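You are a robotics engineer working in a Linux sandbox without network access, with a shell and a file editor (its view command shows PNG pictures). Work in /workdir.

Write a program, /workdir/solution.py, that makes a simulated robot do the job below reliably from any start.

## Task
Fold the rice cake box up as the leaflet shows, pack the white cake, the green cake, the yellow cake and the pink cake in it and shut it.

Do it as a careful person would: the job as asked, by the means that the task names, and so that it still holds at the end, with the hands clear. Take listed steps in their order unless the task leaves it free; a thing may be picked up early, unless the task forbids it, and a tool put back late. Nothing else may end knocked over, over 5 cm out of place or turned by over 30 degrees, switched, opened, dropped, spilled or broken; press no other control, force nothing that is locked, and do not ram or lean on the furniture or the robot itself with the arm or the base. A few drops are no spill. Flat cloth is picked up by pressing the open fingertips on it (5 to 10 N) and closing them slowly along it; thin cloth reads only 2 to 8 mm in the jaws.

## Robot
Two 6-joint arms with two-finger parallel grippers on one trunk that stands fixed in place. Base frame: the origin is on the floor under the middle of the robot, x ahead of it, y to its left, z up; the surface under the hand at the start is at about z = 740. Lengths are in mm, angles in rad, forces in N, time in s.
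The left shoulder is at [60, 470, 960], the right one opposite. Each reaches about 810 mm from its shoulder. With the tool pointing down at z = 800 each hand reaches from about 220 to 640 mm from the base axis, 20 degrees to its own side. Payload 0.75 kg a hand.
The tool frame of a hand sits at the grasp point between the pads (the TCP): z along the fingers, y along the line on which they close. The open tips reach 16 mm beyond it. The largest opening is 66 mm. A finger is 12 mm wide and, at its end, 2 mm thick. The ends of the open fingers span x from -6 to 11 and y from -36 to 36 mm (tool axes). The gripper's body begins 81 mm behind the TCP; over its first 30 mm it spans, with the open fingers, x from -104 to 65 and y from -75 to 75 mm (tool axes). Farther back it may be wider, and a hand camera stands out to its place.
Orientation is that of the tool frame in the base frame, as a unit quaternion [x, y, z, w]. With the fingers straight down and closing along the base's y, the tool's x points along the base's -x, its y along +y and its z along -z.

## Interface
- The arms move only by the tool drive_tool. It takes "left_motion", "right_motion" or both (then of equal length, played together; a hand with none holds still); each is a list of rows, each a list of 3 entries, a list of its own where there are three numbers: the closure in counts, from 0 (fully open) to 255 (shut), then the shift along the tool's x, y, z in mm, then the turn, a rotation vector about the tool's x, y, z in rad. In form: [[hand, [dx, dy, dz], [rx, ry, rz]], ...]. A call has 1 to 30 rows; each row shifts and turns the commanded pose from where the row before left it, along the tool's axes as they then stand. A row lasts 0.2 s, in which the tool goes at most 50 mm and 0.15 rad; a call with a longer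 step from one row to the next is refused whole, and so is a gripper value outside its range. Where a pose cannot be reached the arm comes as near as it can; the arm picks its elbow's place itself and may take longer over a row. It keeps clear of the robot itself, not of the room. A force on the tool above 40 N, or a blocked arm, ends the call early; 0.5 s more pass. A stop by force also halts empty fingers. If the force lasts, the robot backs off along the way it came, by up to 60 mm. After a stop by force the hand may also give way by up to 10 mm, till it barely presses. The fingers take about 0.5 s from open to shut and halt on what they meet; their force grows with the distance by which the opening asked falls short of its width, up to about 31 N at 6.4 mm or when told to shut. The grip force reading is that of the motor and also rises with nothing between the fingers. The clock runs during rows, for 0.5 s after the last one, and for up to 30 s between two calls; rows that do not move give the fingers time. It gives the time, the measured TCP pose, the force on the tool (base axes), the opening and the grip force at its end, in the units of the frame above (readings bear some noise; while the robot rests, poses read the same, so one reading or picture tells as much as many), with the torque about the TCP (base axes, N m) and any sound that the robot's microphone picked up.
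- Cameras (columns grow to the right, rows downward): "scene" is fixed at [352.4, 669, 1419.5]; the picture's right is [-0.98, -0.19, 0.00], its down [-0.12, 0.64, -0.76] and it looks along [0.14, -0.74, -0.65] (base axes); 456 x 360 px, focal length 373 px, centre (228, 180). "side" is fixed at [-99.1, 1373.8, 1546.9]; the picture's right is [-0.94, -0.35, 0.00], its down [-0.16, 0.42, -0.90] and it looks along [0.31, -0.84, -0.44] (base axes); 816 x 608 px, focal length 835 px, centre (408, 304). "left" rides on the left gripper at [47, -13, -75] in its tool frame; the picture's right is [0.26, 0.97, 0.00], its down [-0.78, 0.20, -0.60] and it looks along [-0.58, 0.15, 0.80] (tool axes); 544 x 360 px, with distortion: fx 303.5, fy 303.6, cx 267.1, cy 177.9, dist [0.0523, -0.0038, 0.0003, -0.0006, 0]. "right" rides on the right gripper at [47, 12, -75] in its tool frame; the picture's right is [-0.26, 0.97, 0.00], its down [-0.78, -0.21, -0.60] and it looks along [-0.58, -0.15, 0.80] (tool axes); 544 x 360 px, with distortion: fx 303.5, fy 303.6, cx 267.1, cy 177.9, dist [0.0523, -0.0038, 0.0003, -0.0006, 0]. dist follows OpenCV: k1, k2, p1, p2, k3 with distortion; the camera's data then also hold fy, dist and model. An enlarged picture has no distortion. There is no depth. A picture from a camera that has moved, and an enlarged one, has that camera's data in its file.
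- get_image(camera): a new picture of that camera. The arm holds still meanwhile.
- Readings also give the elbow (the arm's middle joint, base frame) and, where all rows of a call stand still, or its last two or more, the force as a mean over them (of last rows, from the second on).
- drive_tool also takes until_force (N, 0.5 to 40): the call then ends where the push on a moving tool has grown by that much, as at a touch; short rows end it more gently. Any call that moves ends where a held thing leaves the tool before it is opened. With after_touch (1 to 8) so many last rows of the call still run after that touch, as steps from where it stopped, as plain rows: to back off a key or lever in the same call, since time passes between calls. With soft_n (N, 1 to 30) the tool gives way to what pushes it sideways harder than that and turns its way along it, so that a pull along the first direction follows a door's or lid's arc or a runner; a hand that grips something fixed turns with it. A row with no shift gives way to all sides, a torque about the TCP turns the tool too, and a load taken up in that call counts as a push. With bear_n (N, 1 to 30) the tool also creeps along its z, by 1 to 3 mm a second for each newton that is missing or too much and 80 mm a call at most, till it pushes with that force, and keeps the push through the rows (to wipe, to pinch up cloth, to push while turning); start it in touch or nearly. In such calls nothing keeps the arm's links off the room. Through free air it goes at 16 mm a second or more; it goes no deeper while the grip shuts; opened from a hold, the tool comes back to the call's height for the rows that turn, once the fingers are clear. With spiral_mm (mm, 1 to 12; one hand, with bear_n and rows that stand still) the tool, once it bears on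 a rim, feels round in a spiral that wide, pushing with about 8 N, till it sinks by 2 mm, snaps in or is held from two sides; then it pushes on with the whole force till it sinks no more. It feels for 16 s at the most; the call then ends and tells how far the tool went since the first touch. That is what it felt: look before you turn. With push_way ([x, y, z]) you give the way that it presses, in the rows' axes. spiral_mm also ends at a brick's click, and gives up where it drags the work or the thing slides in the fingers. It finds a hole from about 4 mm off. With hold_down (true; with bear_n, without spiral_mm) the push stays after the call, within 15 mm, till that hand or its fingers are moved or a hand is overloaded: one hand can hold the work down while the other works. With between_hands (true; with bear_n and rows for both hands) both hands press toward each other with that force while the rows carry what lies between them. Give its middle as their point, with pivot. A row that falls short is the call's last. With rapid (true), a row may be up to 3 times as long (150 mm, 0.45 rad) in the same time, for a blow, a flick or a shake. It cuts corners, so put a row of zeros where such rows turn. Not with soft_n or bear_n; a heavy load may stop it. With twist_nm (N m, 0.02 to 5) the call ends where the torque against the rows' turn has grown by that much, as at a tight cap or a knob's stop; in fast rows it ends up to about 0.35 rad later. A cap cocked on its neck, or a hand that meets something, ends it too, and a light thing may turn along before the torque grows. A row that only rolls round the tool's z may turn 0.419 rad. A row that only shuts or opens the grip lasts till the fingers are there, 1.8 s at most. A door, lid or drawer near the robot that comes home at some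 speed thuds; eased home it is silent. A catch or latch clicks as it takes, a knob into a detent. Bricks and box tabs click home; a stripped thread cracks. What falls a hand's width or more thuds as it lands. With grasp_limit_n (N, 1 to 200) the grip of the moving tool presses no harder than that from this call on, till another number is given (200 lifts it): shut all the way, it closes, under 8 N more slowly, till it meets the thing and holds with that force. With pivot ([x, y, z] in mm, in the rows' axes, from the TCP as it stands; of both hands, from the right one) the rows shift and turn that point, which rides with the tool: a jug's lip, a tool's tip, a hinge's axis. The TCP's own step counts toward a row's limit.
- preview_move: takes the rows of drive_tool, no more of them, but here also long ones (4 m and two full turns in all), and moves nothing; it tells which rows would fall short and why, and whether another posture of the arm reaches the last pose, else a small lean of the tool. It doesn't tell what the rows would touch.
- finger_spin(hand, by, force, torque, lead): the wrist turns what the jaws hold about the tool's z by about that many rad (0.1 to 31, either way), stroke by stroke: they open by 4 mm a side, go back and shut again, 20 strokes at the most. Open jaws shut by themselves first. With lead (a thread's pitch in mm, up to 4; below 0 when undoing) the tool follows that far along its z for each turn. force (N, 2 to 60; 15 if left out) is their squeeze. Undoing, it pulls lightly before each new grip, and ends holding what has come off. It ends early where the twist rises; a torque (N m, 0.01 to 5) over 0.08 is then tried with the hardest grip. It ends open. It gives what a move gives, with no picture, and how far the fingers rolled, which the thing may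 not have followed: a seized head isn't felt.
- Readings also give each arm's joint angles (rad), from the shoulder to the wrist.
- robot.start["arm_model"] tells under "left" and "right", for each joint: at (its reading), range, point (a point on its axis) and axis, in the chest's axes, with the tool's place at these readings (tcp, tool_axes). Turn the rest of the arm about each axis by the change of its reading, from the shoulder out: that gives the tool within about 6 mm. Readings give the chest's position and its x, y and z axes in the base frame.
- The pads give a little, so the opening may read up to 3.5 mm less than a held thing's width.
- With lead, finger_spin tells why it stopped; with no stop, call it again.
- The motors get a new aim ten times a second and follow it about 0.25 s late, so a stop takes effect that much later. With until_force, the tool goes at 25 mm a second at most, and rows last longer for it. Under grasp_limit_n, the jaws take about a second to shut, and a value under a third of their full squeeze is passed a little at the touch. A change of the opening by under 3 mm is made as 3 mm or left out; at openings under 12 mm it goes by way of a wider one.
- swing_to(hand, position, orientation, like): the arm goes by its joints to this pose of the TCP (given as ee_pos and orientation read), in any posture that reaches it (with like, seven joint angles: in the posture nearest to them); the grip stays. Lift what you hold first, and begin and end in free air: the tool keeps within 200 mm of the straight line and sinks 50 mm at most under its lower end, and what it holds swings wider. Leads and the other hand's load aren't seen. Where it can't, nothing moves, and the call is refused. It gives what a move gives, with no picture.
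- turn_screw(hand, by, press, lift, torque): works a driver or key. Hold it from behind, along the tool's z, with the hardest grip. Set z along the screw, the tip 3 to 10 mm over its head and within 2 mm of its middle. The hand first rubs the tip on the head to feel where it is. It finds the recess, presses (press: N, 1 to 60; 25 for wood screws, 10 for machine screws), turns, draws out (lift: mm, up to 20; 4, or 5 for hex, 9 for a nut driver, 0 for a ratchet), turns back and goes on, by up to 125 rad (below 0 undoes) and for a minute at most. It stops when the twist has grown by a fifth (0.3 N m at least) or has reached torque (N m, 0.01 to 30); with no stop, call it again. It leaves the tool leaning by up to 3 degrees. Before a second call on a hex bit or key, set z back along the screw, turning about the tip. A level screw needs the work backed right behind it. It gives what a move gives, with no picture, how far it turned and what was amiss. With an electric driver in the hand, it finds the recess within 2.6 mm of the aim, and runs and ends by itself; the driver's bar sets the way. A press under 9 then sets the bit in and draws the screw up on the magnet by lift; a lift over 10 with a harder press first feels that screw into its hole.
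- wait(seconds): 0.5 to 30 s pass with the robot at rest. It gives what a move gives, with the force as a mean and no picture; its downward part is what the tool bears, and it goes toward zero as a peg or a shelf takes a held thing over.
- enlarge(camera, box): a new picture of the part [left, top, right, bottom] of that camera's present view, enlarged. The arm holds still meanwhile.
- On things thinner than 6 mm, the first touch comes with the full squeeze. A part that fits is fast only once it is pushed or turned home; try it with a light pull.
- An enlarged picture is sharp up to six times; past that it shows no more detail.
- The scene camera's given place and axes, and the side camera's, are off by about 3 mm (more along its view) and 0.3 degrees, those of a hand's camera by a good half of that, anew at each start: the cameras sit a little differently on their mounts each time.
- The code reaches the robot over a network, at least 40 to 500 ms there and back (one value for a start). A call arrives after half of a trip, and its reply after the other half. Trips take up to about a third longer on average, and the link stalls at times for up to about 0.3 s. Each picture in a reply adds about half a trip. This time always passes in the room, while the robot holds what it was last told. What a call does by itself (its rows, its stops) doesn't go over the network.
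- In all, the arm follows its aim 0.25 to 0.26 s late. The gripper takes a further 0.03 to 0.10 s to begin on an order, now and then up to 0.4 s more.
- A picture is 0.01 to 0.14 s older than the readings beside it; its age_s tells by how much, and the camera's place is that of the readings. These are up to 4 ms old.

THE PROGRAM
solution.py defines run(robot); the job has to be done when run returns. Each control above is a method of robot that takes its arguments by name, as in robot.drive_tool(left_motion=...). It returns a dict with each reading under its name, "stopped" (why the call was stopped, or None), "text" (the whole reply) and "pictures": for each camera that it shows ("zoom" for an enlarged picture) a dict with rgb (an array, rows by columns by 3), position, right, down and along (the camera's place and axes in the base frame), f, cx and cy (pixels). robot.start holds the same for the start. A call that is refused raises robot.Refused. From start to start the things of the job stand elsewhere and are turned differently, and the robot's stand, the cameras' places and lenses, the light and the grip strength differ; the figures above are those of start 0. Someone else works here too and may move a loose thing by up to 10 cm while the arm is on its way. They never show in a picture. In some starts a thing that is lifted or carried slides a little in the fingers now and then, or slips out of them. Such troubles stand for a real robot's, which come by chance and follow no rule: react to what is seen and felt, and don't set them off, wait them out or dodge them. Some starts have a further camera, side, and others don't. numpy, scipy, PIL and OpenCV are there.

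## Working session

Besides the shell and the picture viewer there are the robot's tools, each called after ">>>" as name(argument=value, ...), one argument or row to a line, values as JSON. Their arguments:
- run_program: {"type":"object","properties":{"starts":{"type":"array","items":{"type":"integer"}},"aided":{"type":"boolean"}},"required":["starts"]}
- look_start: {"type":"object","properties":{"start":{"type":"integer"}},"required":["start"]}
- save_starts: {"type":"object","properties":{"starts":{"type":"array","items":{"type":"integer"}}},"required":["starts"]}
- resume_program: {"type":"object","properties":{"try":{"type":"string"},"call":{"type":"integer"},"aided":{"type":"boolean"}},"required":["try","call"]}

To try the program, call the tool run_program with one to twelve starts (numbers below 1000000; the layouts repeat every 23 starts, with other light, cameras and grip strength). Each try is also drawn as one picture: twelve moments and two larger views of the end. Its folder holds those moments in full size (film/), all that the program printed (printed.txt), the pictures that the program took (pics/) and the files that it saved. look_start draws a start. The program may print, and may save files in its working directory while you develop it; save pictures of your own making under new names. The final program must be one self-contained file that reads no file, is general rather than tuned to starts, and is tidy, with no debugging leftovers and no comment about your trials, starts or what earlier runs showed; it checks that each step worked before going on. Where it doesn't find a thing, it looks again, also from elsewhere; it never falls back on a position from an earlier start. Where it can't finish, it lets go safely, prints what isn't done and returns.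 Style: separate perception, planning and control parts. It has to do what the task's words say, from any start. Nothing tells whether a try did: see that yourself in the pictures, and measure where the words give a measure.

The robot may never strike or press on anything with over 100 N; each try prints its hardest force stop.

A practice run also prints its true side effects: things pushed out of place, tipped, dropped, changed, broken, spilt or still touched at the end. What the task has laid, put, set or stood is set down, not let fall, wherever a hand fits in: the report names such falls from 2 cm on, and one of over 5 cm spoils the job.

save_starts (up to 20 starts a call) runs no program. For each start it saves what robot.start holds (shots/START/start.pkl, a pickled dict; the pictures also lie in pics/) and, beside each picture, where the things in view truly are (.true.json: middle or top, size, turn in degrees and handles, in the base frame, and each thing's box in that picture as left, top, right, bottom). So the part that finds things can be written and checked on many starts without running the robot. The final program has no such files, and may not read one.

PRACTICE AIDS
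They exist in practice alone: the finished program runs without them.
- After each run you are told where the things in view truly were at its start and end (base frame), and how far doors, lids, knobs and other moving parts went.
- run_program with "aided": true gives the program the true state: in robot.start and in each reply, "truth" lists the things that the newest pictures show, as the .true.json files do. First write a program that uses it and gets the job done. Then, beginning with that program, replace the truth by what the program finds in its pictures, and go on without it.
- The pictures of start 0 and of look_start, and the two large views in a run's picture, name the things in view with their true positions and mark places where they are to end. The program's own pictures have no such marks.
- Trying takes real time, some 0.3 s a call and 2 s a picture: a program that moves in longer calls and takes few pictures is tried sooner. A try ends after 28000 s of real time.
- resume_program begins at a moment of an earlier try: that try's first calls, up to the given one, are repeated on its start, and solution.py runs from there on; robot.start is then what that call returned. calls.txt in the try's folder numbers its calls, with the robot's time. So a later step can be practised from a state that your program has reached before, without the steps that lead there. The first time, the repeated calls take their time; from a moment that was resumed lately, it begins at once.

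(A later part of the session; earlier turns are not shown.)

```bash
cd /workdir; cat src/p3_planning.py
```

```text
# ======================================================================================
# Planning: the ways to work the box, in its own frame
# ======================================================================================

Aim = namedtuple("Aim", "tip R gap load", defaults=(OPEN, np.zeros(6)))
Aim.__doc__ = "The middle between the fingertips, the tool's axes, the opening asked and the wrench to exert."


def pressing(force, at=np.zeros(3)):
    """The wrench of a downward force that acts this far from the middle between the fingertips."""
    return np.r_[-force * UP, np.cross(at, -force * UP)]


def carried(aim, T):
    R = T[:3, :3]
    return Aim(apply(T, aim.tip), R @ aim.R, aim.gap, np.r_[R @ aim.load[:3], R @ aim.load[3:]])


def shifted(aim, shift):
    return aim._replace(tip=aim.tip + shift)


def backed(aim, distance):
    return shifted(aim, -distance * aim.R[:, 2])


def flipped(R, flip):
    return R * vec(flip, flip, 1)


def aim_of(tool):
    return Aim(apply(tool, TIP), tool[:3, :3])


def tool_of(aim, flip=1):
    return frame(flipped(aim.R, flip), aim.tip - aim.R @ TIP)


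def ray(angle):
    """A direction in the u-z plane, counted from the front upwards."""
    return vec(-cosd(angle), sind(angle))


class Crease:
    def __init__(self, u, v, out, width):
        self.hinge, self.out, self.width = vec(u, v, CARD / 2), out, width

    def ray(self, angle):
        return cosd(angle) * self.out + sind(angle) * UP

    def tool(self, lean):
        return axes(-self.ray(90 + lean), self.ray(lean))

    def pinch(self, angle, radius, gap):
        return Aim(self.hinge + radius * self.ray(angle), self.tool(angle - 90), gap)

    def way_in(self, angle):
        """Over the standing panel, close to its edge, and round it."""
        return [self.pinch(angle, radius, 42.0) for radius in (82, 59, 26)]


FRONT_WALL = Crease(-78.3, 10, -U, 49.3)


class Way:
    """One way of doing a task. keys holds some aims of each hand that it uses, from its approach on."""

    flips = bends = (1, -1)
    keys = {}


class Straddle(Way):
    """One finger stands on the card beside a crease while the other raises the panel by its edge."""

    CREASES = {
        "left side": Crease(0, 86.5, V, 49.3), "right side": Crease(0, -86.5, -V, 49.3),
        "left wing": Crease(221, 82, V, 41.6), "right wing": Crease(221, -82, -V, 41.6),
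        "flap": Crease(283.5, 0, U, 40.8),
    }
    SPLAY = 4.5

    @classmethod
    def ways(cls, name, angles):
        return [cls(hand, cls.CREASES[name], angles[name]) for hand in HANDS]

    def __init__(self, hand, crease, angle):
        self.crease, self.angle, self.flat = crease, angle, angle < 9
        width = crease.width
        self.depth = min(16, 60 - width) if self.flat else min(width + 2, 61 - width * cosd(angle))
        self.span = self.depth + width * cosd(angle)
        self.edge = max(width * sind(angle), 4)
        self.level = -3.1 if angle < 30 else 0.0
        self.keys = {hand: [self.over(max(62, self.edge + 28))]
                     + [self.aim(lean, span, OPEN) for lean, span in ((-4, 66), (12, 58), (25, 45), (38, 30))]}

    def aim(self, lean, span, gap, press=0.0, share=1.0):
        """The hand leaning about its standing finger, which takes the press as far as share says."""
        half = span / 2 * self.crease.ray(lean)
        stand = self.crease.hinge - self.depth * self.crease.out + CARD / 2 * UP
        return Aim(stand + half, self.crease.tool(lean), gap, pressing(press, -(0.4 if lean < 0 else share) * half))

    def over(self, height):
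        wide = np.clip(self.depth - 10, 0, 10) * self.crease.out
        return shifted(self.aim(self.level, OPEN, OPEN), height * UP + wide)

    def limit(self, lean):
        """The fold at which the panel's edge meets the standing finger."""
        face = lean + self.SPLAY
        sine = (self.depth * cosd(face) - CARD / 2 * sind(face) - 1.2) / self.crease.width
        return 90 + face + np.degrees(np.arcsin(np.clip(sine, -1, 1)))

    def gap_at(self, fold, lean):
        return (self.depth * sind(fold) + CARD / 2 * (1 + cosd(fold))) / sind(fold - lean)

    def fold_at(self, gap, lean):
        out, up = gap * cosd(lean) - self.depth, CARD / 2 + gap * sind(lean)
        by_tip = np.degrees(np.arctan2(up, out) + np.arcsin(min(1, CARD / 2 / np.hypot(out, up))))
        if by_tip > 90 + lean + self.SPLAY:
            return min(by_tip, self.limit(lean))
        cosine = (gap - self.depth * cosd(lean)) / self.crease.width
        return lean + self.SPLAY + np.degrees(np.arccos(np.clip(cosine, -1, 1)))


def spring_back(fold):
    """Where a panel comes to rest after this fold."""
    return max(0.0, 0.61 * (fold - 17))


class EarRoll(Way):
    """The hand pinches an ear from above and rolls it round its crease."""

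    @classmethod
    def ways(cls, name, angles):
        return [cls(hand, name, angles) for hand in HANDS]

    def __init__(self, hand, name, angles):
        ear, side = PANELS[name], 1 if name.startswith("left") else -1
        wall = panel_frames(np.eye(4), angles)[NAMES.index(ear.parent)]
        self.hinge = apply(wall, ear.pivot + side * 116.5 * V)
        self.up, self.out, self.inward = side * wall[:3, 1], np.sign(ear.pivot[0]) * wall[:3, 0], wall[:3, 2]
        self.angle = angles[name]
        self.keys = {hand: [self.aim(self.angle, 36.0, 48)] + [self.aim(a) for a in np.linspace(self.angle, 165, 5)]}

    def aim(self, angle, gap=0.0, height=0.0):
        along, across = (cosd(a) * self.out + sind(a) * self.inward for a in (angle, angle + 90))
        return Aim(self.hinge + 45 * along + height * self.up, axes(-self.up, across), gap)


class FrontRoll(Way):
    """The left hand holds the box by its left wall while the right rolls the front wall up and over."""

    flips = (1,)
    WALL = Crease(10, 86.5, V, 49.3)
    FOOT, TOP, INNER = vec(-81.8, 1.5), vec(-81.8, 50.5), vec(-74.7, 50.5)

    @classmethod
    def ways(cls, angles):
        return [cls(angles["left side"])]

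    def __init__(self, wall_angle):
        self.way_in = self.WALL.way_in(wall_angle)
        self.over = self.lifter((-198, 70))
        self.keys = {"left": self.way_in + [self.hold(0), self.hold(8)],
                     "right": [self.over, self.lifter((-190, 9)), self.raising(49), *self.curling()[3::4],
                               self.entering()[0], self.entering()[4], self.clamp(0), backed(self.clamp(-2), 70)]}

    def hold(self, tilt):
        """The left hand's aim with the front of the box raised by this angle."""
        return carried(self.WALL.pinch(90, 26, 0.0), about(turn(V, tilt), vec(81.5, 0, 0)))

    @staticmethod
    def jaws(point, lean, gap, finger, pitch, v):
        """The right hand with the tip of its front (-1) or back (+1) finger at this point of the u-z plane."""
        across = vec(cosd(lean), 0, sind(lean))
        along = vec(sind(lean), 0, -cosd(lean)) * cosd(pitch) + V * sind(pitch)
        tip = vec(point[0], v, point[1] + 5.5 * sind(pitch))
        return Aim(tip - finger * gap / 2 * across, axes(along, -across), gap)

    def lifter(self, point, lean=10.0, gap=OPEN):
        return self.jaws(point, lean, gap, -1, 17, -42)

    def tucker(self, point, lean, gap, press=0.0):
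        return self.jaws(point + vec(3, 0), lean, gap, 1, 21, -45)._replace(load=pressing(press))

    def raising(self, angle):
        """The edge of the three front panels rides on the front finger."""
        lean, gap = np.interp(angle, (31, 61), (10, 24)), np.interp(angle, (37, 61), (OPEN, 46))
        edge = self.FOOT + 105 * ray(angle) + CARD / 2 * ray(angle - 90)
        return self.lifter(edge - (30 - angle / 25) * ray(85.5 - lean), lean, gap)

    def curling(self):
        """The front finger goes round the three creases, one after the other."""
        points = [self.FOOT + 78 * ray(a) for a in (70, 78, 86, 94)]
        points += [self.TOP + r * ray(a) for a, r in ((120, 31), (135, 33), (150, 36), (165, 39))]
        points += [self.INNER + r * ray(a) for a, r in ((180, 34), (195, 35), (205, 36))]
        return [self.lifter(point, 24, 46.0) for point in points]

    def leaving(self):
        points = (-42, 52), (-50, 68), (-75, 80), (-110, 76), (-145, 72), (-150, 115)
        return [self.lifter(point, 24, 46.0) for point in points]

    def entering(self):
        """The back finger pushes the curled panels over and comes to lie on the inner wall."""
        stages = (((-145, 118), 22, 50), ((-145, 72), 22, 50), ((-110, 74), 23, 56), ((-82, 77), 25, 60),
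                  ((-58, 75), 25, 60), ((-44, 64), 25, 62))
        return [self.tucker(*stage) for stage in stages] + [self.tucking(180, 22, 0, slack=7)]

    def tucking(self, angle, lean, press, slack=2):
        """The back finger on the inner wall at this angle, the front finger just outside the front wall."""
        point = self.INNER + 39 * ray(angle) + CARD / 2 * ray(angle - 90)
        return self.tucker(point, lean, (point[0] + 83.3 + slack) / cosd(lean), press)

    def clamp(self, lean, press=0.0):
        return self.tucker((-70, 15), lean, 13.0, press)._replace(gap=0.0)


class TipBack(Way):
    """A hand takes the front wall and tips the empty box onto its back, which creases the back wall."""

    @classmethod
    def ways(cls, angles):
        return [cls(hand) for hand in HANDS]

    def __init__(self, hand):
        self.way_in = FRONT_WALL.way_in(90)
        self.keys = {hand: self.way_in + [self.aim(angle) for angle in (25, 50, 75, 97)]}

    def aim(self, angle, press=0.0):
        tipped = about(turn(V, max(angle - 92, 0)), vec(130.7, 0, 0)) @ about(turn(V, min(angle, 92)), vec(81.5, 0, 1.5))
        return carried(FRONT_WALL.pinch(90, 26, 0.0), tipped)._replace(load=pressing(press))


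class Slide(Way):
    """A hand moves the box along a route: by its front wall once that is locked, else by pressing its base."""

    def __init__(self, hand, locked, moves):
        on_base = Aim(vec(10, 0, CARD), axes(-UP, V))
        self.way_in = FRONT_WALL.way_in(90) if locked else [shifted(on_base, height * UP) for height in (80, 12, 0)]
        self.keys = {hand: self.way_in + [carried(self.way_in[-1], move) for move in moves]
                     + [carried(self.way_in[0], moves[-1])]}


GRIP_HEIGHT = 13.0
SLOTS = {"white": (36, 33.5), "green": (-21, 33.5), "yellow": (36, -33.5), "pink": (-21, -33.5)}


def cake_grip(centre, yaw, pitch):
    """Open jaws round a cake whose underside has this middle, leaning forward by pitch."""
    ahead = vec(cosd(yaw), sind(yaw), 0)
    return Aim(centre + GRIP_HEIGHT * UP, axes(ahead * sind(pitch) - UP * cosd(pitch), np.cross(UP, ahead)))


class Pick(Way):
    """The right hand takes a cake by two opposite faces; the aims are in the cake's frame."""

    flips = bends = (1,)

    def __init__(self, yaw, pitch):
        self.pitch, self.grip = pitch, cake_grip(np.zeros(3), yaw, pitch)
        self.keys = {"right": [backed(self.grip, 70), self.grip, shifted(self.grip, 50 * UP)]}


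class Place(Way):
    """The right hand sets cakes into their slots."""

    flips = bends = (1,)
    PITCHES = 13, 20, 27, 34, 41

    @classmethod
    def ways(cls, names, angles):
        return [cls(names, pitch) for pitch in cls.PITCHES[1:-1]]

    def __init__(self, names, pitch):
        self.pitch = pitch
        self.keys = {"right": [self.aim(name, height) for name in names for height in (66, 0)]}

    def aim(self, name, height, gap=0.0):
        return cake_grip(vec(*SLOTS[name], CARD + height), 0, self.pitch)._replace(gap=gap)


class Closing(Way):
    """The left hand folds the lid forward from behind; the right stops the box, then tucks the flap in."""

    flips = (1,)
    PITCH = 50.0

    @classmethod
    def ways(cls, angles):
        return [cls(angles["back"], angles["lid"])]

    def __init__(self, back, lid):
        self.back, self.lid = back, lid
        start = self.corner(back, lid)
        self.over, self.behind = self.pusher(start + vec(40, 90)), self.pusher(start + vec(28, 0))
        self.keys = {
            "left": [self.over, self.behind, self.raising()[-2], self.on_lid(70, 22, 44), self.on_lid(90, 84, 50),
                     self.away()[-1]],
            "right": [self.tucker(point) for point in ((-110, 100), (-87, 36), (-80, 125), (-50, 55), (-120, 150))],
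        }

    @staticmethod
    def lid_point(back, lid, radius, off=CARD / 2):
        """The point of the lid's outer face at this distance from its crease, in the u-z plane."""
        turned = 180 - back - lid
        return vec(81.5, CARD / 2) + 49.2 * ray(180 - back) + radius * ray(turned) + off * ray(turned + 90)

    def flap_point(self, lid, flap, radius):
        turned = 90 - lid - flap
        return self.lid_point(90, lid, 152.8, 0) + radius * ray(turned) + CARD / 2 * ray(turned + 90)

    def corner(self, back, lid=0.0):
        """Where the upper finger's tip is while the finger's back bears the lid's far crease."""
        return self.lid_point(back, lid, 152.8) - 28 * ray(180 - self.PITCH - 24)

    def pusher(self, point, press=0.0):
        """The open left hand with the tip of its upper finger at this point of the u-z plane."""
        across = vec(-sind(self.PITCH), 0, cosd(self.PITCH))
        along = vec(-cosd(self.PITCH), 0, -sind(self.PITCH)) * cosd(25) - V * sind(25)
        return Aim(vec(point[0], 0, point[1]) - OPEN / 2 * across, axes(along, -across), OPEN, pressing(press))

    @staticmethod
    def tucker(point, press=0.0):
        return Aim(vec(point[0], 0, point[1]), axes(vec(cosd(30), 0, -sind(30)), V), OPEN, pressing(press))

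    def on_lid(self, back, lid, radius, press=0.0):
        return self.pusher(self.lid_point(back, lid, radius), press)

    def raising(self):
        stages = np.linspace((self.back, self.lid), (75, 0), 5)
        return [self.pusher(self.corner(*stage)) for stage in stages] + [self.on_lid(68, 22, 120)]

    def away(self):
        return [self.pusher(self.lid_point(90, 84, 50) + shift) for shift in ((25, 25), (100, 120))]


# ======================================================================================
# Planning: postures, room to work in, and free moves
# ======================================================================================

Posture = namedtuple("Posture", "flip bend")
Plan = namedtuple("Plan", "margin index way postures")
TYPICAL = {**dict.fromkeys(HINGES, 0.0), "left side": 80, "right side": 80, "left wing": 60, "right wing": 60,
           "flap": 25, "back": 30}
FINGERTIP_BALLS = np.array([(0, y, 12, 4) for y in (-34, 0, 34)], float)
CAKE_BALLS = np.array([(x, y, 14, 16) for x in (-12, 12) for y in (-12, 12)], float)


def viewpoint(mount, eye, target):
    """The aim at which a hand's camera is at eye and looks at target."""
    along = unit(target - eye)
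    right = unit(np.cross(along, UP))
    return aim_of(frame(np.column_stack([right, np.cross(along, right), along]), eye) @ inverse(mount))


def ball_centres(tcp, R, balls):
    return tcp[..., None, :] + balls[:, :3] @ np.swapaxes(R, -1, -2)


class Planner:
    """Judges aims by their margin: the least of the reach, joint travel and clearance to spare."""

    ENOUGH, COMFORT, AMPLE = 7.0, 14.0, 22.0
    GRID = vec(14, 14, 6)

    def __init__(self, tracker, room):
        self.tracker, self.room = tracker, room

    def reach(self, hand, aims, frames, posture):
        """The margin of these aims in each of the frames, and the joint angles in degrees."""
        arm, R = self.tracker.arms[hand], frames[:, None, :3, :3]
        tools = np.array([tool_of(aim, posture.flip) for aim in aims])
        tcp, R = (R @ tools[:, :3, 3:])[..., 0] + frames[:, None, :3, 3], R @ tools[:, :3, :3]
        q, spare, forearm = arm.solve(tcp, R, posture.bend)
        q = np.degrees(np.unwrap(wrap(q - self.tracker.state[Tracker.OFFSET[hand]]), axis=1))
        low, high = np.degrees(arm.limits.T)
        travel = (np.minimum(q - low, high - q) - vec(4, 2, 4, 6, 5, 6)) * vec(2, 3, 2, 2, 2, 2)
        margin = np.minimum.reduce([travel.min(axis=2), 2 * (spare - 3), 2 * (np.abs(q[..., 4]) - 11)]).min(axis=1)
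        near = margin > -10
        balls = ball_centres(tcp[near], R[near], HAND_BALLS)
        clear = self.room.clearance(balls) - HAND_BALLS[:, 3]
        clear[..., 4:] = np.minimum(clear[..., 4:], balls[..., 4:, 2] - TABLE - HAND_BALLS[4:, 3])
        clear = np.minimum(clear.min(axis=2), self.room.clearance(forearm[near]) - 40).min(axis=1, initial=self.AMPLE)
        margin[near] = np.minimum(margin[near], clear)
        return margin, q

    def apart(self, way, frames):
        """How far the two wrists are from crossing each other."""
        if len(way.keys) < 2:
            return np.full(len(frames), self.AMPLE)
        left, right = (np.array([backed(aim, 216).tip for aim in way.keys[hand]]) @ frames[:, 1, :3].T for hand in HANDS)
        return left.min(axis=0) - right.max(axis=0) - 30

    def margins(self, ways, frames):
        """The margin of the best way in each of the frames."""
        def best(way, hand, part):
            return np.max([self.reach(hand, way.keys[hand], part, Posture(flip, bend))[0]
                           for flip in way.flips for bend in way.bends], axis=0)

        return np.concatenate([
            np.max([np.min([best(way, hand, part) for hand in way.keys] + [self.apart(way, part)], axis=0)
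                    for way in ways], axis=0)
            for part in np.array_split(frames, len(frames) // 2000 + 1)])

    def choose(self, ways, T):
        """The best of the ways in this frame, with a posture for each of its hands."""
        plans = []
        for index, way in enumerate(ways):
            margin, strain, postures = self.apart(way, T[None])[0], 0.0, {}
            for hand, aims in way.keys.items():
                options = []
                for posture in itertools.starmap(Posture, itertools.product(way.flips, way.bends)):
                    spare, q = self.reach(hand, aims, T[None], posture)
                    cost = np.abs(q[0]).mean(axis=0) @ vec(0, 0, 0, 0.02, 0, 0.01) + 4 * (posture.bend < 0)
                    options.append((spare[0] - cost, spare[0], cost, posture))
                _, spare, cost, postures[hand] = max(options)
                margin, strain = min(margin, spare), strain + cost
            plans.append((margin - strain, Plan(margin, index, way, postures)))
        return max(plans, key=lambda plan: plan[0])[1]

    def free_places(self):
        """A grid of places round the present one, and the steps that it takes to slide the box to each."""
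        here = place_of(self.tracker.box)
        places = here + self.GRID * (np.moveaxis(np.indices((47, 47, 51)), 0, -1) - (23, 23, 25))
        outline = edge_points(panel_frames(np.eye(4), self.tracker.angles))[::4]
        shoulders = np.array([arm.shoulder[:2] for arm in self.tracker.arms.values()])
        stretch = np.linalg.norm(places[..., None, :2] - shoulders, axis=-1).min(axis=-1)
        balance = places[..., 0] + np.minimum(0, 80 * cosd(places[..., 2]))
        start = 23, 23, 25
        free = (stretch <= max(560, stretch[start])) & (balance >= min(250, balance[start]))
        clear = np.zeros(free.shape)
        for k in range(free.shape[2]):
            frames = on_table(*places[:, :, k][free[:, :, k]].T)
            points = outline @ np.swapaxes(frames[:, :3, :3], 1, 2) + frames[:, None, :3, 3]
            clear[:, :, k][free[:, :, k]] = self.room.clearance(points).min(axis=1)
        free &= clear >= min(12, clear[start] - 1)
        steps, front = np.full(free.shape, np.inf), np.zeros(free.shape, bool)
        front[start] = True
        for count in itertools.count():
            steps[front] = count
            front = ndimage.maximum_filter(front, 3) & free & np.isinf(steps)
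            if not front.any():
                return places, steps

    def route(self, agenda):
        """Places to slide the box through, to where the first task and as many as may be of the next can be done."""
        places, steps = self.free_places()
        cells = np.argwhere(np.isfinite(steps))
        score = -0.7 * steps[tuple(cells.T)]
        for count, ways in enumerate(agenda):
            margin = self.margins(ways, on_table(*places[tuple(cells.T)].T))
            good = margin >= (self.COMFORT if count else min(self.COMFORT, margin.max() - 2))
            if not good.any():
                break
            cells, score = cells[good], (score + margin * 0.8 ** count)[good]
        goal, start = cells[score.argmax()], np.argwhere(steps == 0)[0]
        path, length = [goal], int(steps[tuple(goal)])
        for count in range(length - 1, -1, -1):
            options = np.argwhere(steps == count)
            options = options[np.abs(options - path[-1]).max(axis=1) <= 1]
            path.append(options[np.linalg.norm(options - start - (goal - start) * count / length, axis=1).argmin()])
        route = places[tuple(np.array(path[::-1]).T)]
        route[1:-1] = (route[:-2] + route[1:-1] + route[2:]) / 3
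        return route

    def passage(self, hand, start, goal, laden):
        """Tool frames from one set of joint readings to another, raised over whatever lies between."""
        count = int(np.abs(goal - start).max() / 0.08) + 2
        tools = np.array([self.tracker.tool(hand, q) for q in np.linspace(start, goal, count)])
        balls = np.vstack([HAND_BALLS, CAKE_BALLS if laden else FINGERTIP_BALLS])
        lifts = np.arange(0, 200, 6.0)
        points = ball_centres(tools[:, :3, 3], tools[:, :3, :3], balls) + lifts[:, None, None, None] * UP
        box = cKDTree(face_points(self.tracker.frames)).query(points, distance_upper_bound=60)[0]
        clear = (np.minimum.reduce([box, self.room.clearance(points), points[..., 2] - TABLE]) - balls[:, 3]).min(axis=2)
        blocked = clear < np.minimum(12, clear.max(axis=0) - 1)
        raised = tools.copy()
        raised[:, 2, 3] += ndimage.maximum_filter1d(((lifts + 6)[:, None] * blocked).max(axis=0), 3)
        return [*raised, tools[-1]]

    def tour(self, hand, mount, start, count):
        """High views of the blank from postures that differ as much as may be."""
        arm, side, views = self.tracker.arms[hand], 1 if hand == "left" else -1, []
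        for u, azimuth, elevation, distance in itertools.product((-80, 50, 180), range(-60, 61, 30), (42, 60, 78), (290, 370)):
            target = apply(self.tracker.box, u * U)
            ahead = turn(UP, azimuth) @ unit((target - arm.shoulder) * vec(1, 1, 0))
            aim = viewpoint(mount, target + distance * (sind(elevation) * UP - cosd(elevation) * ahead), target)
            margin, q = self.reach(hand, [aim], np.eye(4)[None], Posture(1, 1))
            x, y, z = aim.tip
            if margin[0] > self.COMFORT and z > TABLE + 150 and x < 480 and side * (y - 90) > -90 and y < 430:
                views.append((np.radians(q[0, 0]), aim))
        postures, chosen = [start], []
        while views and len(chosen) < count:
            novelty = [min(np.linalg.norm((q - seen) * vec(2, 2, 2, 1, 1, 0.6)) for seen in postures) for q, _ in views]
            q, aim = views.pop(int(np.argmax(novelty)))
            postures.append(q)
            chosen.append(aim)
        return chosen
```

```bash
cd /workdir; cat src/p4_control.py
```

```text
# ======================================================================================
# Control
# ======================================================================================

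STIFFNESS = vec(43, 265, 227, 10, 37, 10) * 1000
FRICTION = vec(5, 11, 10, 4, 3, 6) / 1000
FULL_SQUEEZE = 200
Servo = namedtuple("Servo", "q lead command gap load")


class Stopped(Exception):
    """A move that ended early."""


class Link:
    """The robot's controls and its latest readings."""

    def __init__(self, robot):
        self.robot, self.reading, self.clicks = robot, robot.start, 0

    def call(self, name, **arguments):
        reply = getattr(self.robot, name)(**arguments)
        if "left_ee_pos" in reply:
            self.reading = reply
        self.clicks += sum(line.count("click") for line in reply["text"].splitlines() if line.startswith("heard"))
        return reply

    def joints(self, hand):
        return np.array(self.reading[hand + "_joint angles"])[JOINTS]

    def pose(self, hand):
        return frame(Rotation.from_quat(self.reading[hand + "_orientation"]).as_matrix(), self.reading[hand + "_ee_pos"])


def capped(v, length):
    return v * min(1, length / (np.linalg.norm(v) + 1e-9))


def between(a, b, share):
    R = a.R @ rotation(rotvec_of(a.R.T @ b.R) * share)
    return Aim(a.tip + (b.tip - a.tip) * share, R, a.gap + (b.gap - a.gap) * share, a.load + (b.load - a.load) * share)


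class Hand:
    """One arm. Its aims are given in the frame of its work and hold for where the tool truly is.

    The joints are soft, so the command leads the aim by the joints' friction, their sag, and as
    much as they yield under the load that the aim asks for.
    """

    def __init__(self, name, link, tracker):
        self.name, self.link, self.tracker, self.arm = name, link, tracker, tracker.arms[name]
        self.frame, self.flip, self.sag = np.eye(4), 1, np.zeros(6)
        self.servo = self.at_rest(OPEN)

    def at_rest(self, gap):
        """The servo after a stop, when the measured pose has become the commanded one."""
        return Servo(self.link.joints(self.name), np.zeros(6), self.link.pose(self.name), gap, np.zeros(6))

    @property
    def gap(self):
        return self.link.reading[self.name + "_finger_gap"]

    @property
    def squeeze(self):
        return self.link.reading[self.name + "_grip_force"]

    @property
    def force(self):
        return np.array(self.link.reading[self.name + "_wrist_force"])

    @property
    def tool(self):
        return self.tracker.tool(self.name, self.link.joints(self.name))

    def in_work(self, tool, gap, load=np.zeros(6)):
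        return carried(Aim(apply(tool, TIP), flipped(tool[:3, :3], self.flip), gap, load), inverse(self.frame))

    @property
    def aim(self):
        return self.in_work(self.tracker.tool(self.name, self.servo.q), self.servo.gap, self.servo.load)

    def readings(self, aim, bend=None):
        tool = self.frame @ tool_of(aim, self.flip)
        return self.tracker.readings(self.name, tool, bend or (1 if self.servo.q[4] >= 0 else -1))

    def rows_for(self, a, b, step, spin, ramp):
        """How many rows it takes from one aim to the next."""
        joints = np.abs(self.readings(b) - self.readings(a)).max()
        return int(np.ceil(max(np.linalg.norm(b.tip - a.tip) / step, np.linalg.norm(rotvec_of(a.R.T @ b.R)) / spin,
                               np.linalg.norm((b.load - a.load)[:3]) / ramp, min(8, joints / 0.22), 1) - 1e-3))

    def row(self, servo, aim, steady):
        """The row that takes the servo on to this aim, and the servo after it."""
        q, load = self.readings(aim), carried(aim, self.frame).load
        lead = servo.lead if steady else np.clip(servo.lead + 3 * (q - servo.q), -FRICTION, FRICTION)
        tool, points, directions = self.arm.chain(q + self.tracker.state[Tracker.OFFSET[self.name]])
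        torque = np.cross(directions, apply(tool, TIP) - points) @ load[:3] + directions @ load[3:]
        move = inverse(servo.command) @ self.arm.forward(q + lead - self.sag + torque / STIFFNESS)
        shift, spin = capped(move[:3, 3], 49.5), capped(rotvec_of(move[:3, :3]), 0.149)
        closure = int(round(np.clip(255 * (1 - aim.gap / OPEN), 0, 255)))
        return ([closure, shift.tolist(), spin.tolist()],
                Servo(q, lead, servo.command @ frame(rotation(spin), shift), aim.gap, load))

    def go(self, *aims, **options):
        drive({self: aims}, **options)

    def ask(self, gap):
        """Makes the next move ask for this opening from its first row on."""
        self.servo = self.servo._replace(gap=gap)

    def grip(self, gap, rows=3, **options):
        self.ask(gap)
        self.go(self.aim, hold=rows - 1, **options)

    def pinch(self, way_in):
        """Comes down round a standing panel and takes it."""
        self.go(way_in[-2], learn=0.8)
        self.go(way_in[-1], step=15, learn=0.6)
        self.grip(0.0, grasp_limit_n=FULL_SQUEEZE)

    def release(self, gap=40.0, distance=60.0):
        """Stops pressing, lets go, and draws the fingers back along themselves."""
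        self.servo = self.servo._replace(load=np.zeros(6))
        self.grip(max(gap, self.servo.gap), 2, grasp_limit_n=FULL_SQUEEZE)
        self.go(backed(self.aim, distance), learn=0.6)

    def swing(self, q):
        tool = self.arm.forward(q)
        self.link.call("swing_to", hand=self.name, position=tool[:3, 3].tolist(), like=np.insert(q, 2, 0).tolist(),
                       orientation=Rotation.from_matrix(tool[:3, :3]).as_quat().tolist())
        self.servo = self.at_rest(self.servo.gap)


def subdivide(paths, step, spin, ramp):
    """The paths in rows of equal count, no row going or turning or pressing on by more than is given."""
    rows, last = {hand: [] for hand in paths}, {hand: hand.aim for hand in paths}
    for aims in zip(*paths.values()):
        aims = dict(zip(paths, aims))
        count = max(hand.rows_for(last[hand], aim, step, spin, ramp) for hand, aim in aims.items())
        for hand, aim in aims.items():
            rows[hand] += [between(last[hand], aim, (i + 1) / count) for i in range(count)]
        last = aims
    return rows


def drive(paths, step=30.0, spin=0.12, ramp=2.5, hold=0, learn=0.0, steady=False, laden=False, **options):
    """Takes one hand or both through their aims; raises Stopped where they are kept from it.

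    learn is the share of the joints' final error that counts as sag from then on. The card leaving
    the fingers ends the move only if it is laden.
    """
    pending = {hand: aims + aims[-1:] * hold for hand, aims in subdivide(paths, step, spin, ramp).items()}
    link = next(iter(paths)).link
    while all(pending.values()):
        motions = {}
        for hand, aims in pending.items():
            rows = motions[hand.name + "_motion"] = []
            for aim in aims[:30]:
                row, hand.servo = hand.row(hand.servo, aim, steady)
                rows.append(row)
        done, stop = len(rows), link.call("drive_tool", **motions, **options)["stopped"]
        if stop:
            for hand in paths:
                hand.servo = hand.at_rest(hand.servo.gap if "held thing left" in stop else min(hand.gap, hand.servo.gap))
            row = re.search(r"row (\d+)", stop)
            if laden or "held thing left" not in stop or not row:
                raise Stopped(stop)
            done = max(int(row.group(1)) - 1, 1)
        pending = {hand: aims[done:] for hand, aims in pending.items()}
    for hand in paths:
        hand.sag = np.clip(hand.sag + learn * (link.joints(hand.name) - hand.servo.q), -0.08, 0.08)


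class Stroke:
    """Plays a Straddle. The squeeze is kept up by asking for a narrower opening at every push."""

    NARROWER = 3.3

    def __init__(self, hand, way):
        self.hand, self.way, self.lean, self.ask = hand, way, way.level, OPEN
        self.press = 23.0 if way.angle < 45 else 16.0

    def seat(self):
        hand, way = self.hand, self.way
        seated = way.aim(way.level, OPEN, OPEN)
        hand.go(way.over(way.edge + 10), learn=0.8)
        hand.go(way.over(max(way.edge - 12, 8)), shifted(seated, 8 * UP), step=15, learn=0.8)
        hand.go(seated, way.aim(way.level, OPEN, OPEN, self.press), step=4, ramp=5)

    def push(self, lean, span, ask, squeeze, press=None, share=1.0, wait=1, **options):
        self.lean, self.ask = lean, ask
        self.hand.ask(ask)
        aim = self.way.aim(lean, span, ask, press or self.press, share)
        self.hand.go(*[self.hand.aim] * wait, aim, spin=0.149, ramp=12, grasp_limit_n=squeeze, **options)

    def pry(self):
        """Lifts the edge of a panel that lies on the table; gives the fold reached."""
        hand, span, untouched = self.hand, self.way.span, self.way.angle < 2.5
        squeeze, self.ask = 11 if untouched else 7, span - 5
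        for count, lean in enumerate((-4, -3, -2.2, -1.5) if untouched else (-3.1, -2, -1)):
            self.push(lean, span + 1, self.ask - self.NARROWER, squeeze, wait=0, hold=2 if count else 4, steady=untouched)
            if hand.gap < span + 1.5:
                break
        for count, lean in enumerate((12, 22, 30, 38)):
            gap, press = hand.gap, np.interp(lean, (15, 36), (self.press, 18))
            self.push(lean, gap - 0.7, self.ask - self.NARROWER, 7 if count else squeeze, press, wait=2 if count else 0)
            if hand.squeeze < 1.5 and hand.gap < gap - 3.5:
                return 20.0
        return 50.0

    def fold(self, target):
        """Folds a raised panel over towards the standing finger; gives the fold reached."""
        hand, way = self.hand, self.way
        most = next((lean for lean in range(26, 38) if way.limit(lean) >= target + 6), 38)
        goal = way.gap_at(min(target, way.limit(most)), most)
        self.push(way.level, way.span - (3 if way.angle > 40 else 0), way.span - 7, 7, wait=0, hold=3)
        first, stalls = hand.gap, 0
        for _ in range(14):
            gap = hand.gap
            slack, ask = gap - self.ask < 2.5, max(goal - 1.5, min(self.ask - self.NARROWER, gap - 9))
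            self.press += np.clip(22 - hand.force[2], -6, 0)
            self.push(min(most, self.lean + 9), ask if slack else gap - 2, ask, 7 if gap > first - 16 else 13)
            stalls = stalls + 1 if self.lean >= most and gap - hand.gap < 1.5 else 0
            if self.lean >= most and (hand.gap < goal + 0.5 or stalls >= 2):
                break
        if way.depth > 36 and 115 < way.fold_at(hand.gap, self.lean) < target - 6:
            self.bear_down(target)
        return way.fold_at(hand.gap, self.lean)

    def bear_down(self, target):
        """Rolls the load from the standing finger over to the one that lies on the panel."""
        hand, way = self.hand, self.way
        for lean, share in zip(np.linspace(self.lean, 20, 4)[1:], (0.2, -0.5, -1.0)):
            self.push(lean, hand.gap - 1, max(way.gap_at(target, 20) - 2, hand.gap - 7), 13, 22.0, share, hold=1)

    def leave(self):
        hand, way, gap = self.hand, self.way, self.hand.gap
        path = [shifted(way.aim(self.lean, gap, gap + 4), 3 * UP)]
        for k in np.linspace(0, 1, 6)[1:]:
            opening = gap + 4 + (OPEN - 4 - gap) * min(1, 1.2 * k)
            path.append(shifted(way.aim(self.lean * (1 - k), gap + (OPEN - gap) * k, opening), 5 * UP))
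        hand.ask(gap)
        hand.go(*path, way.over(way.crease.width + 24), spin=0.149, ramp=20, grasp_limit_n=FULL_SQUEEZE)
```

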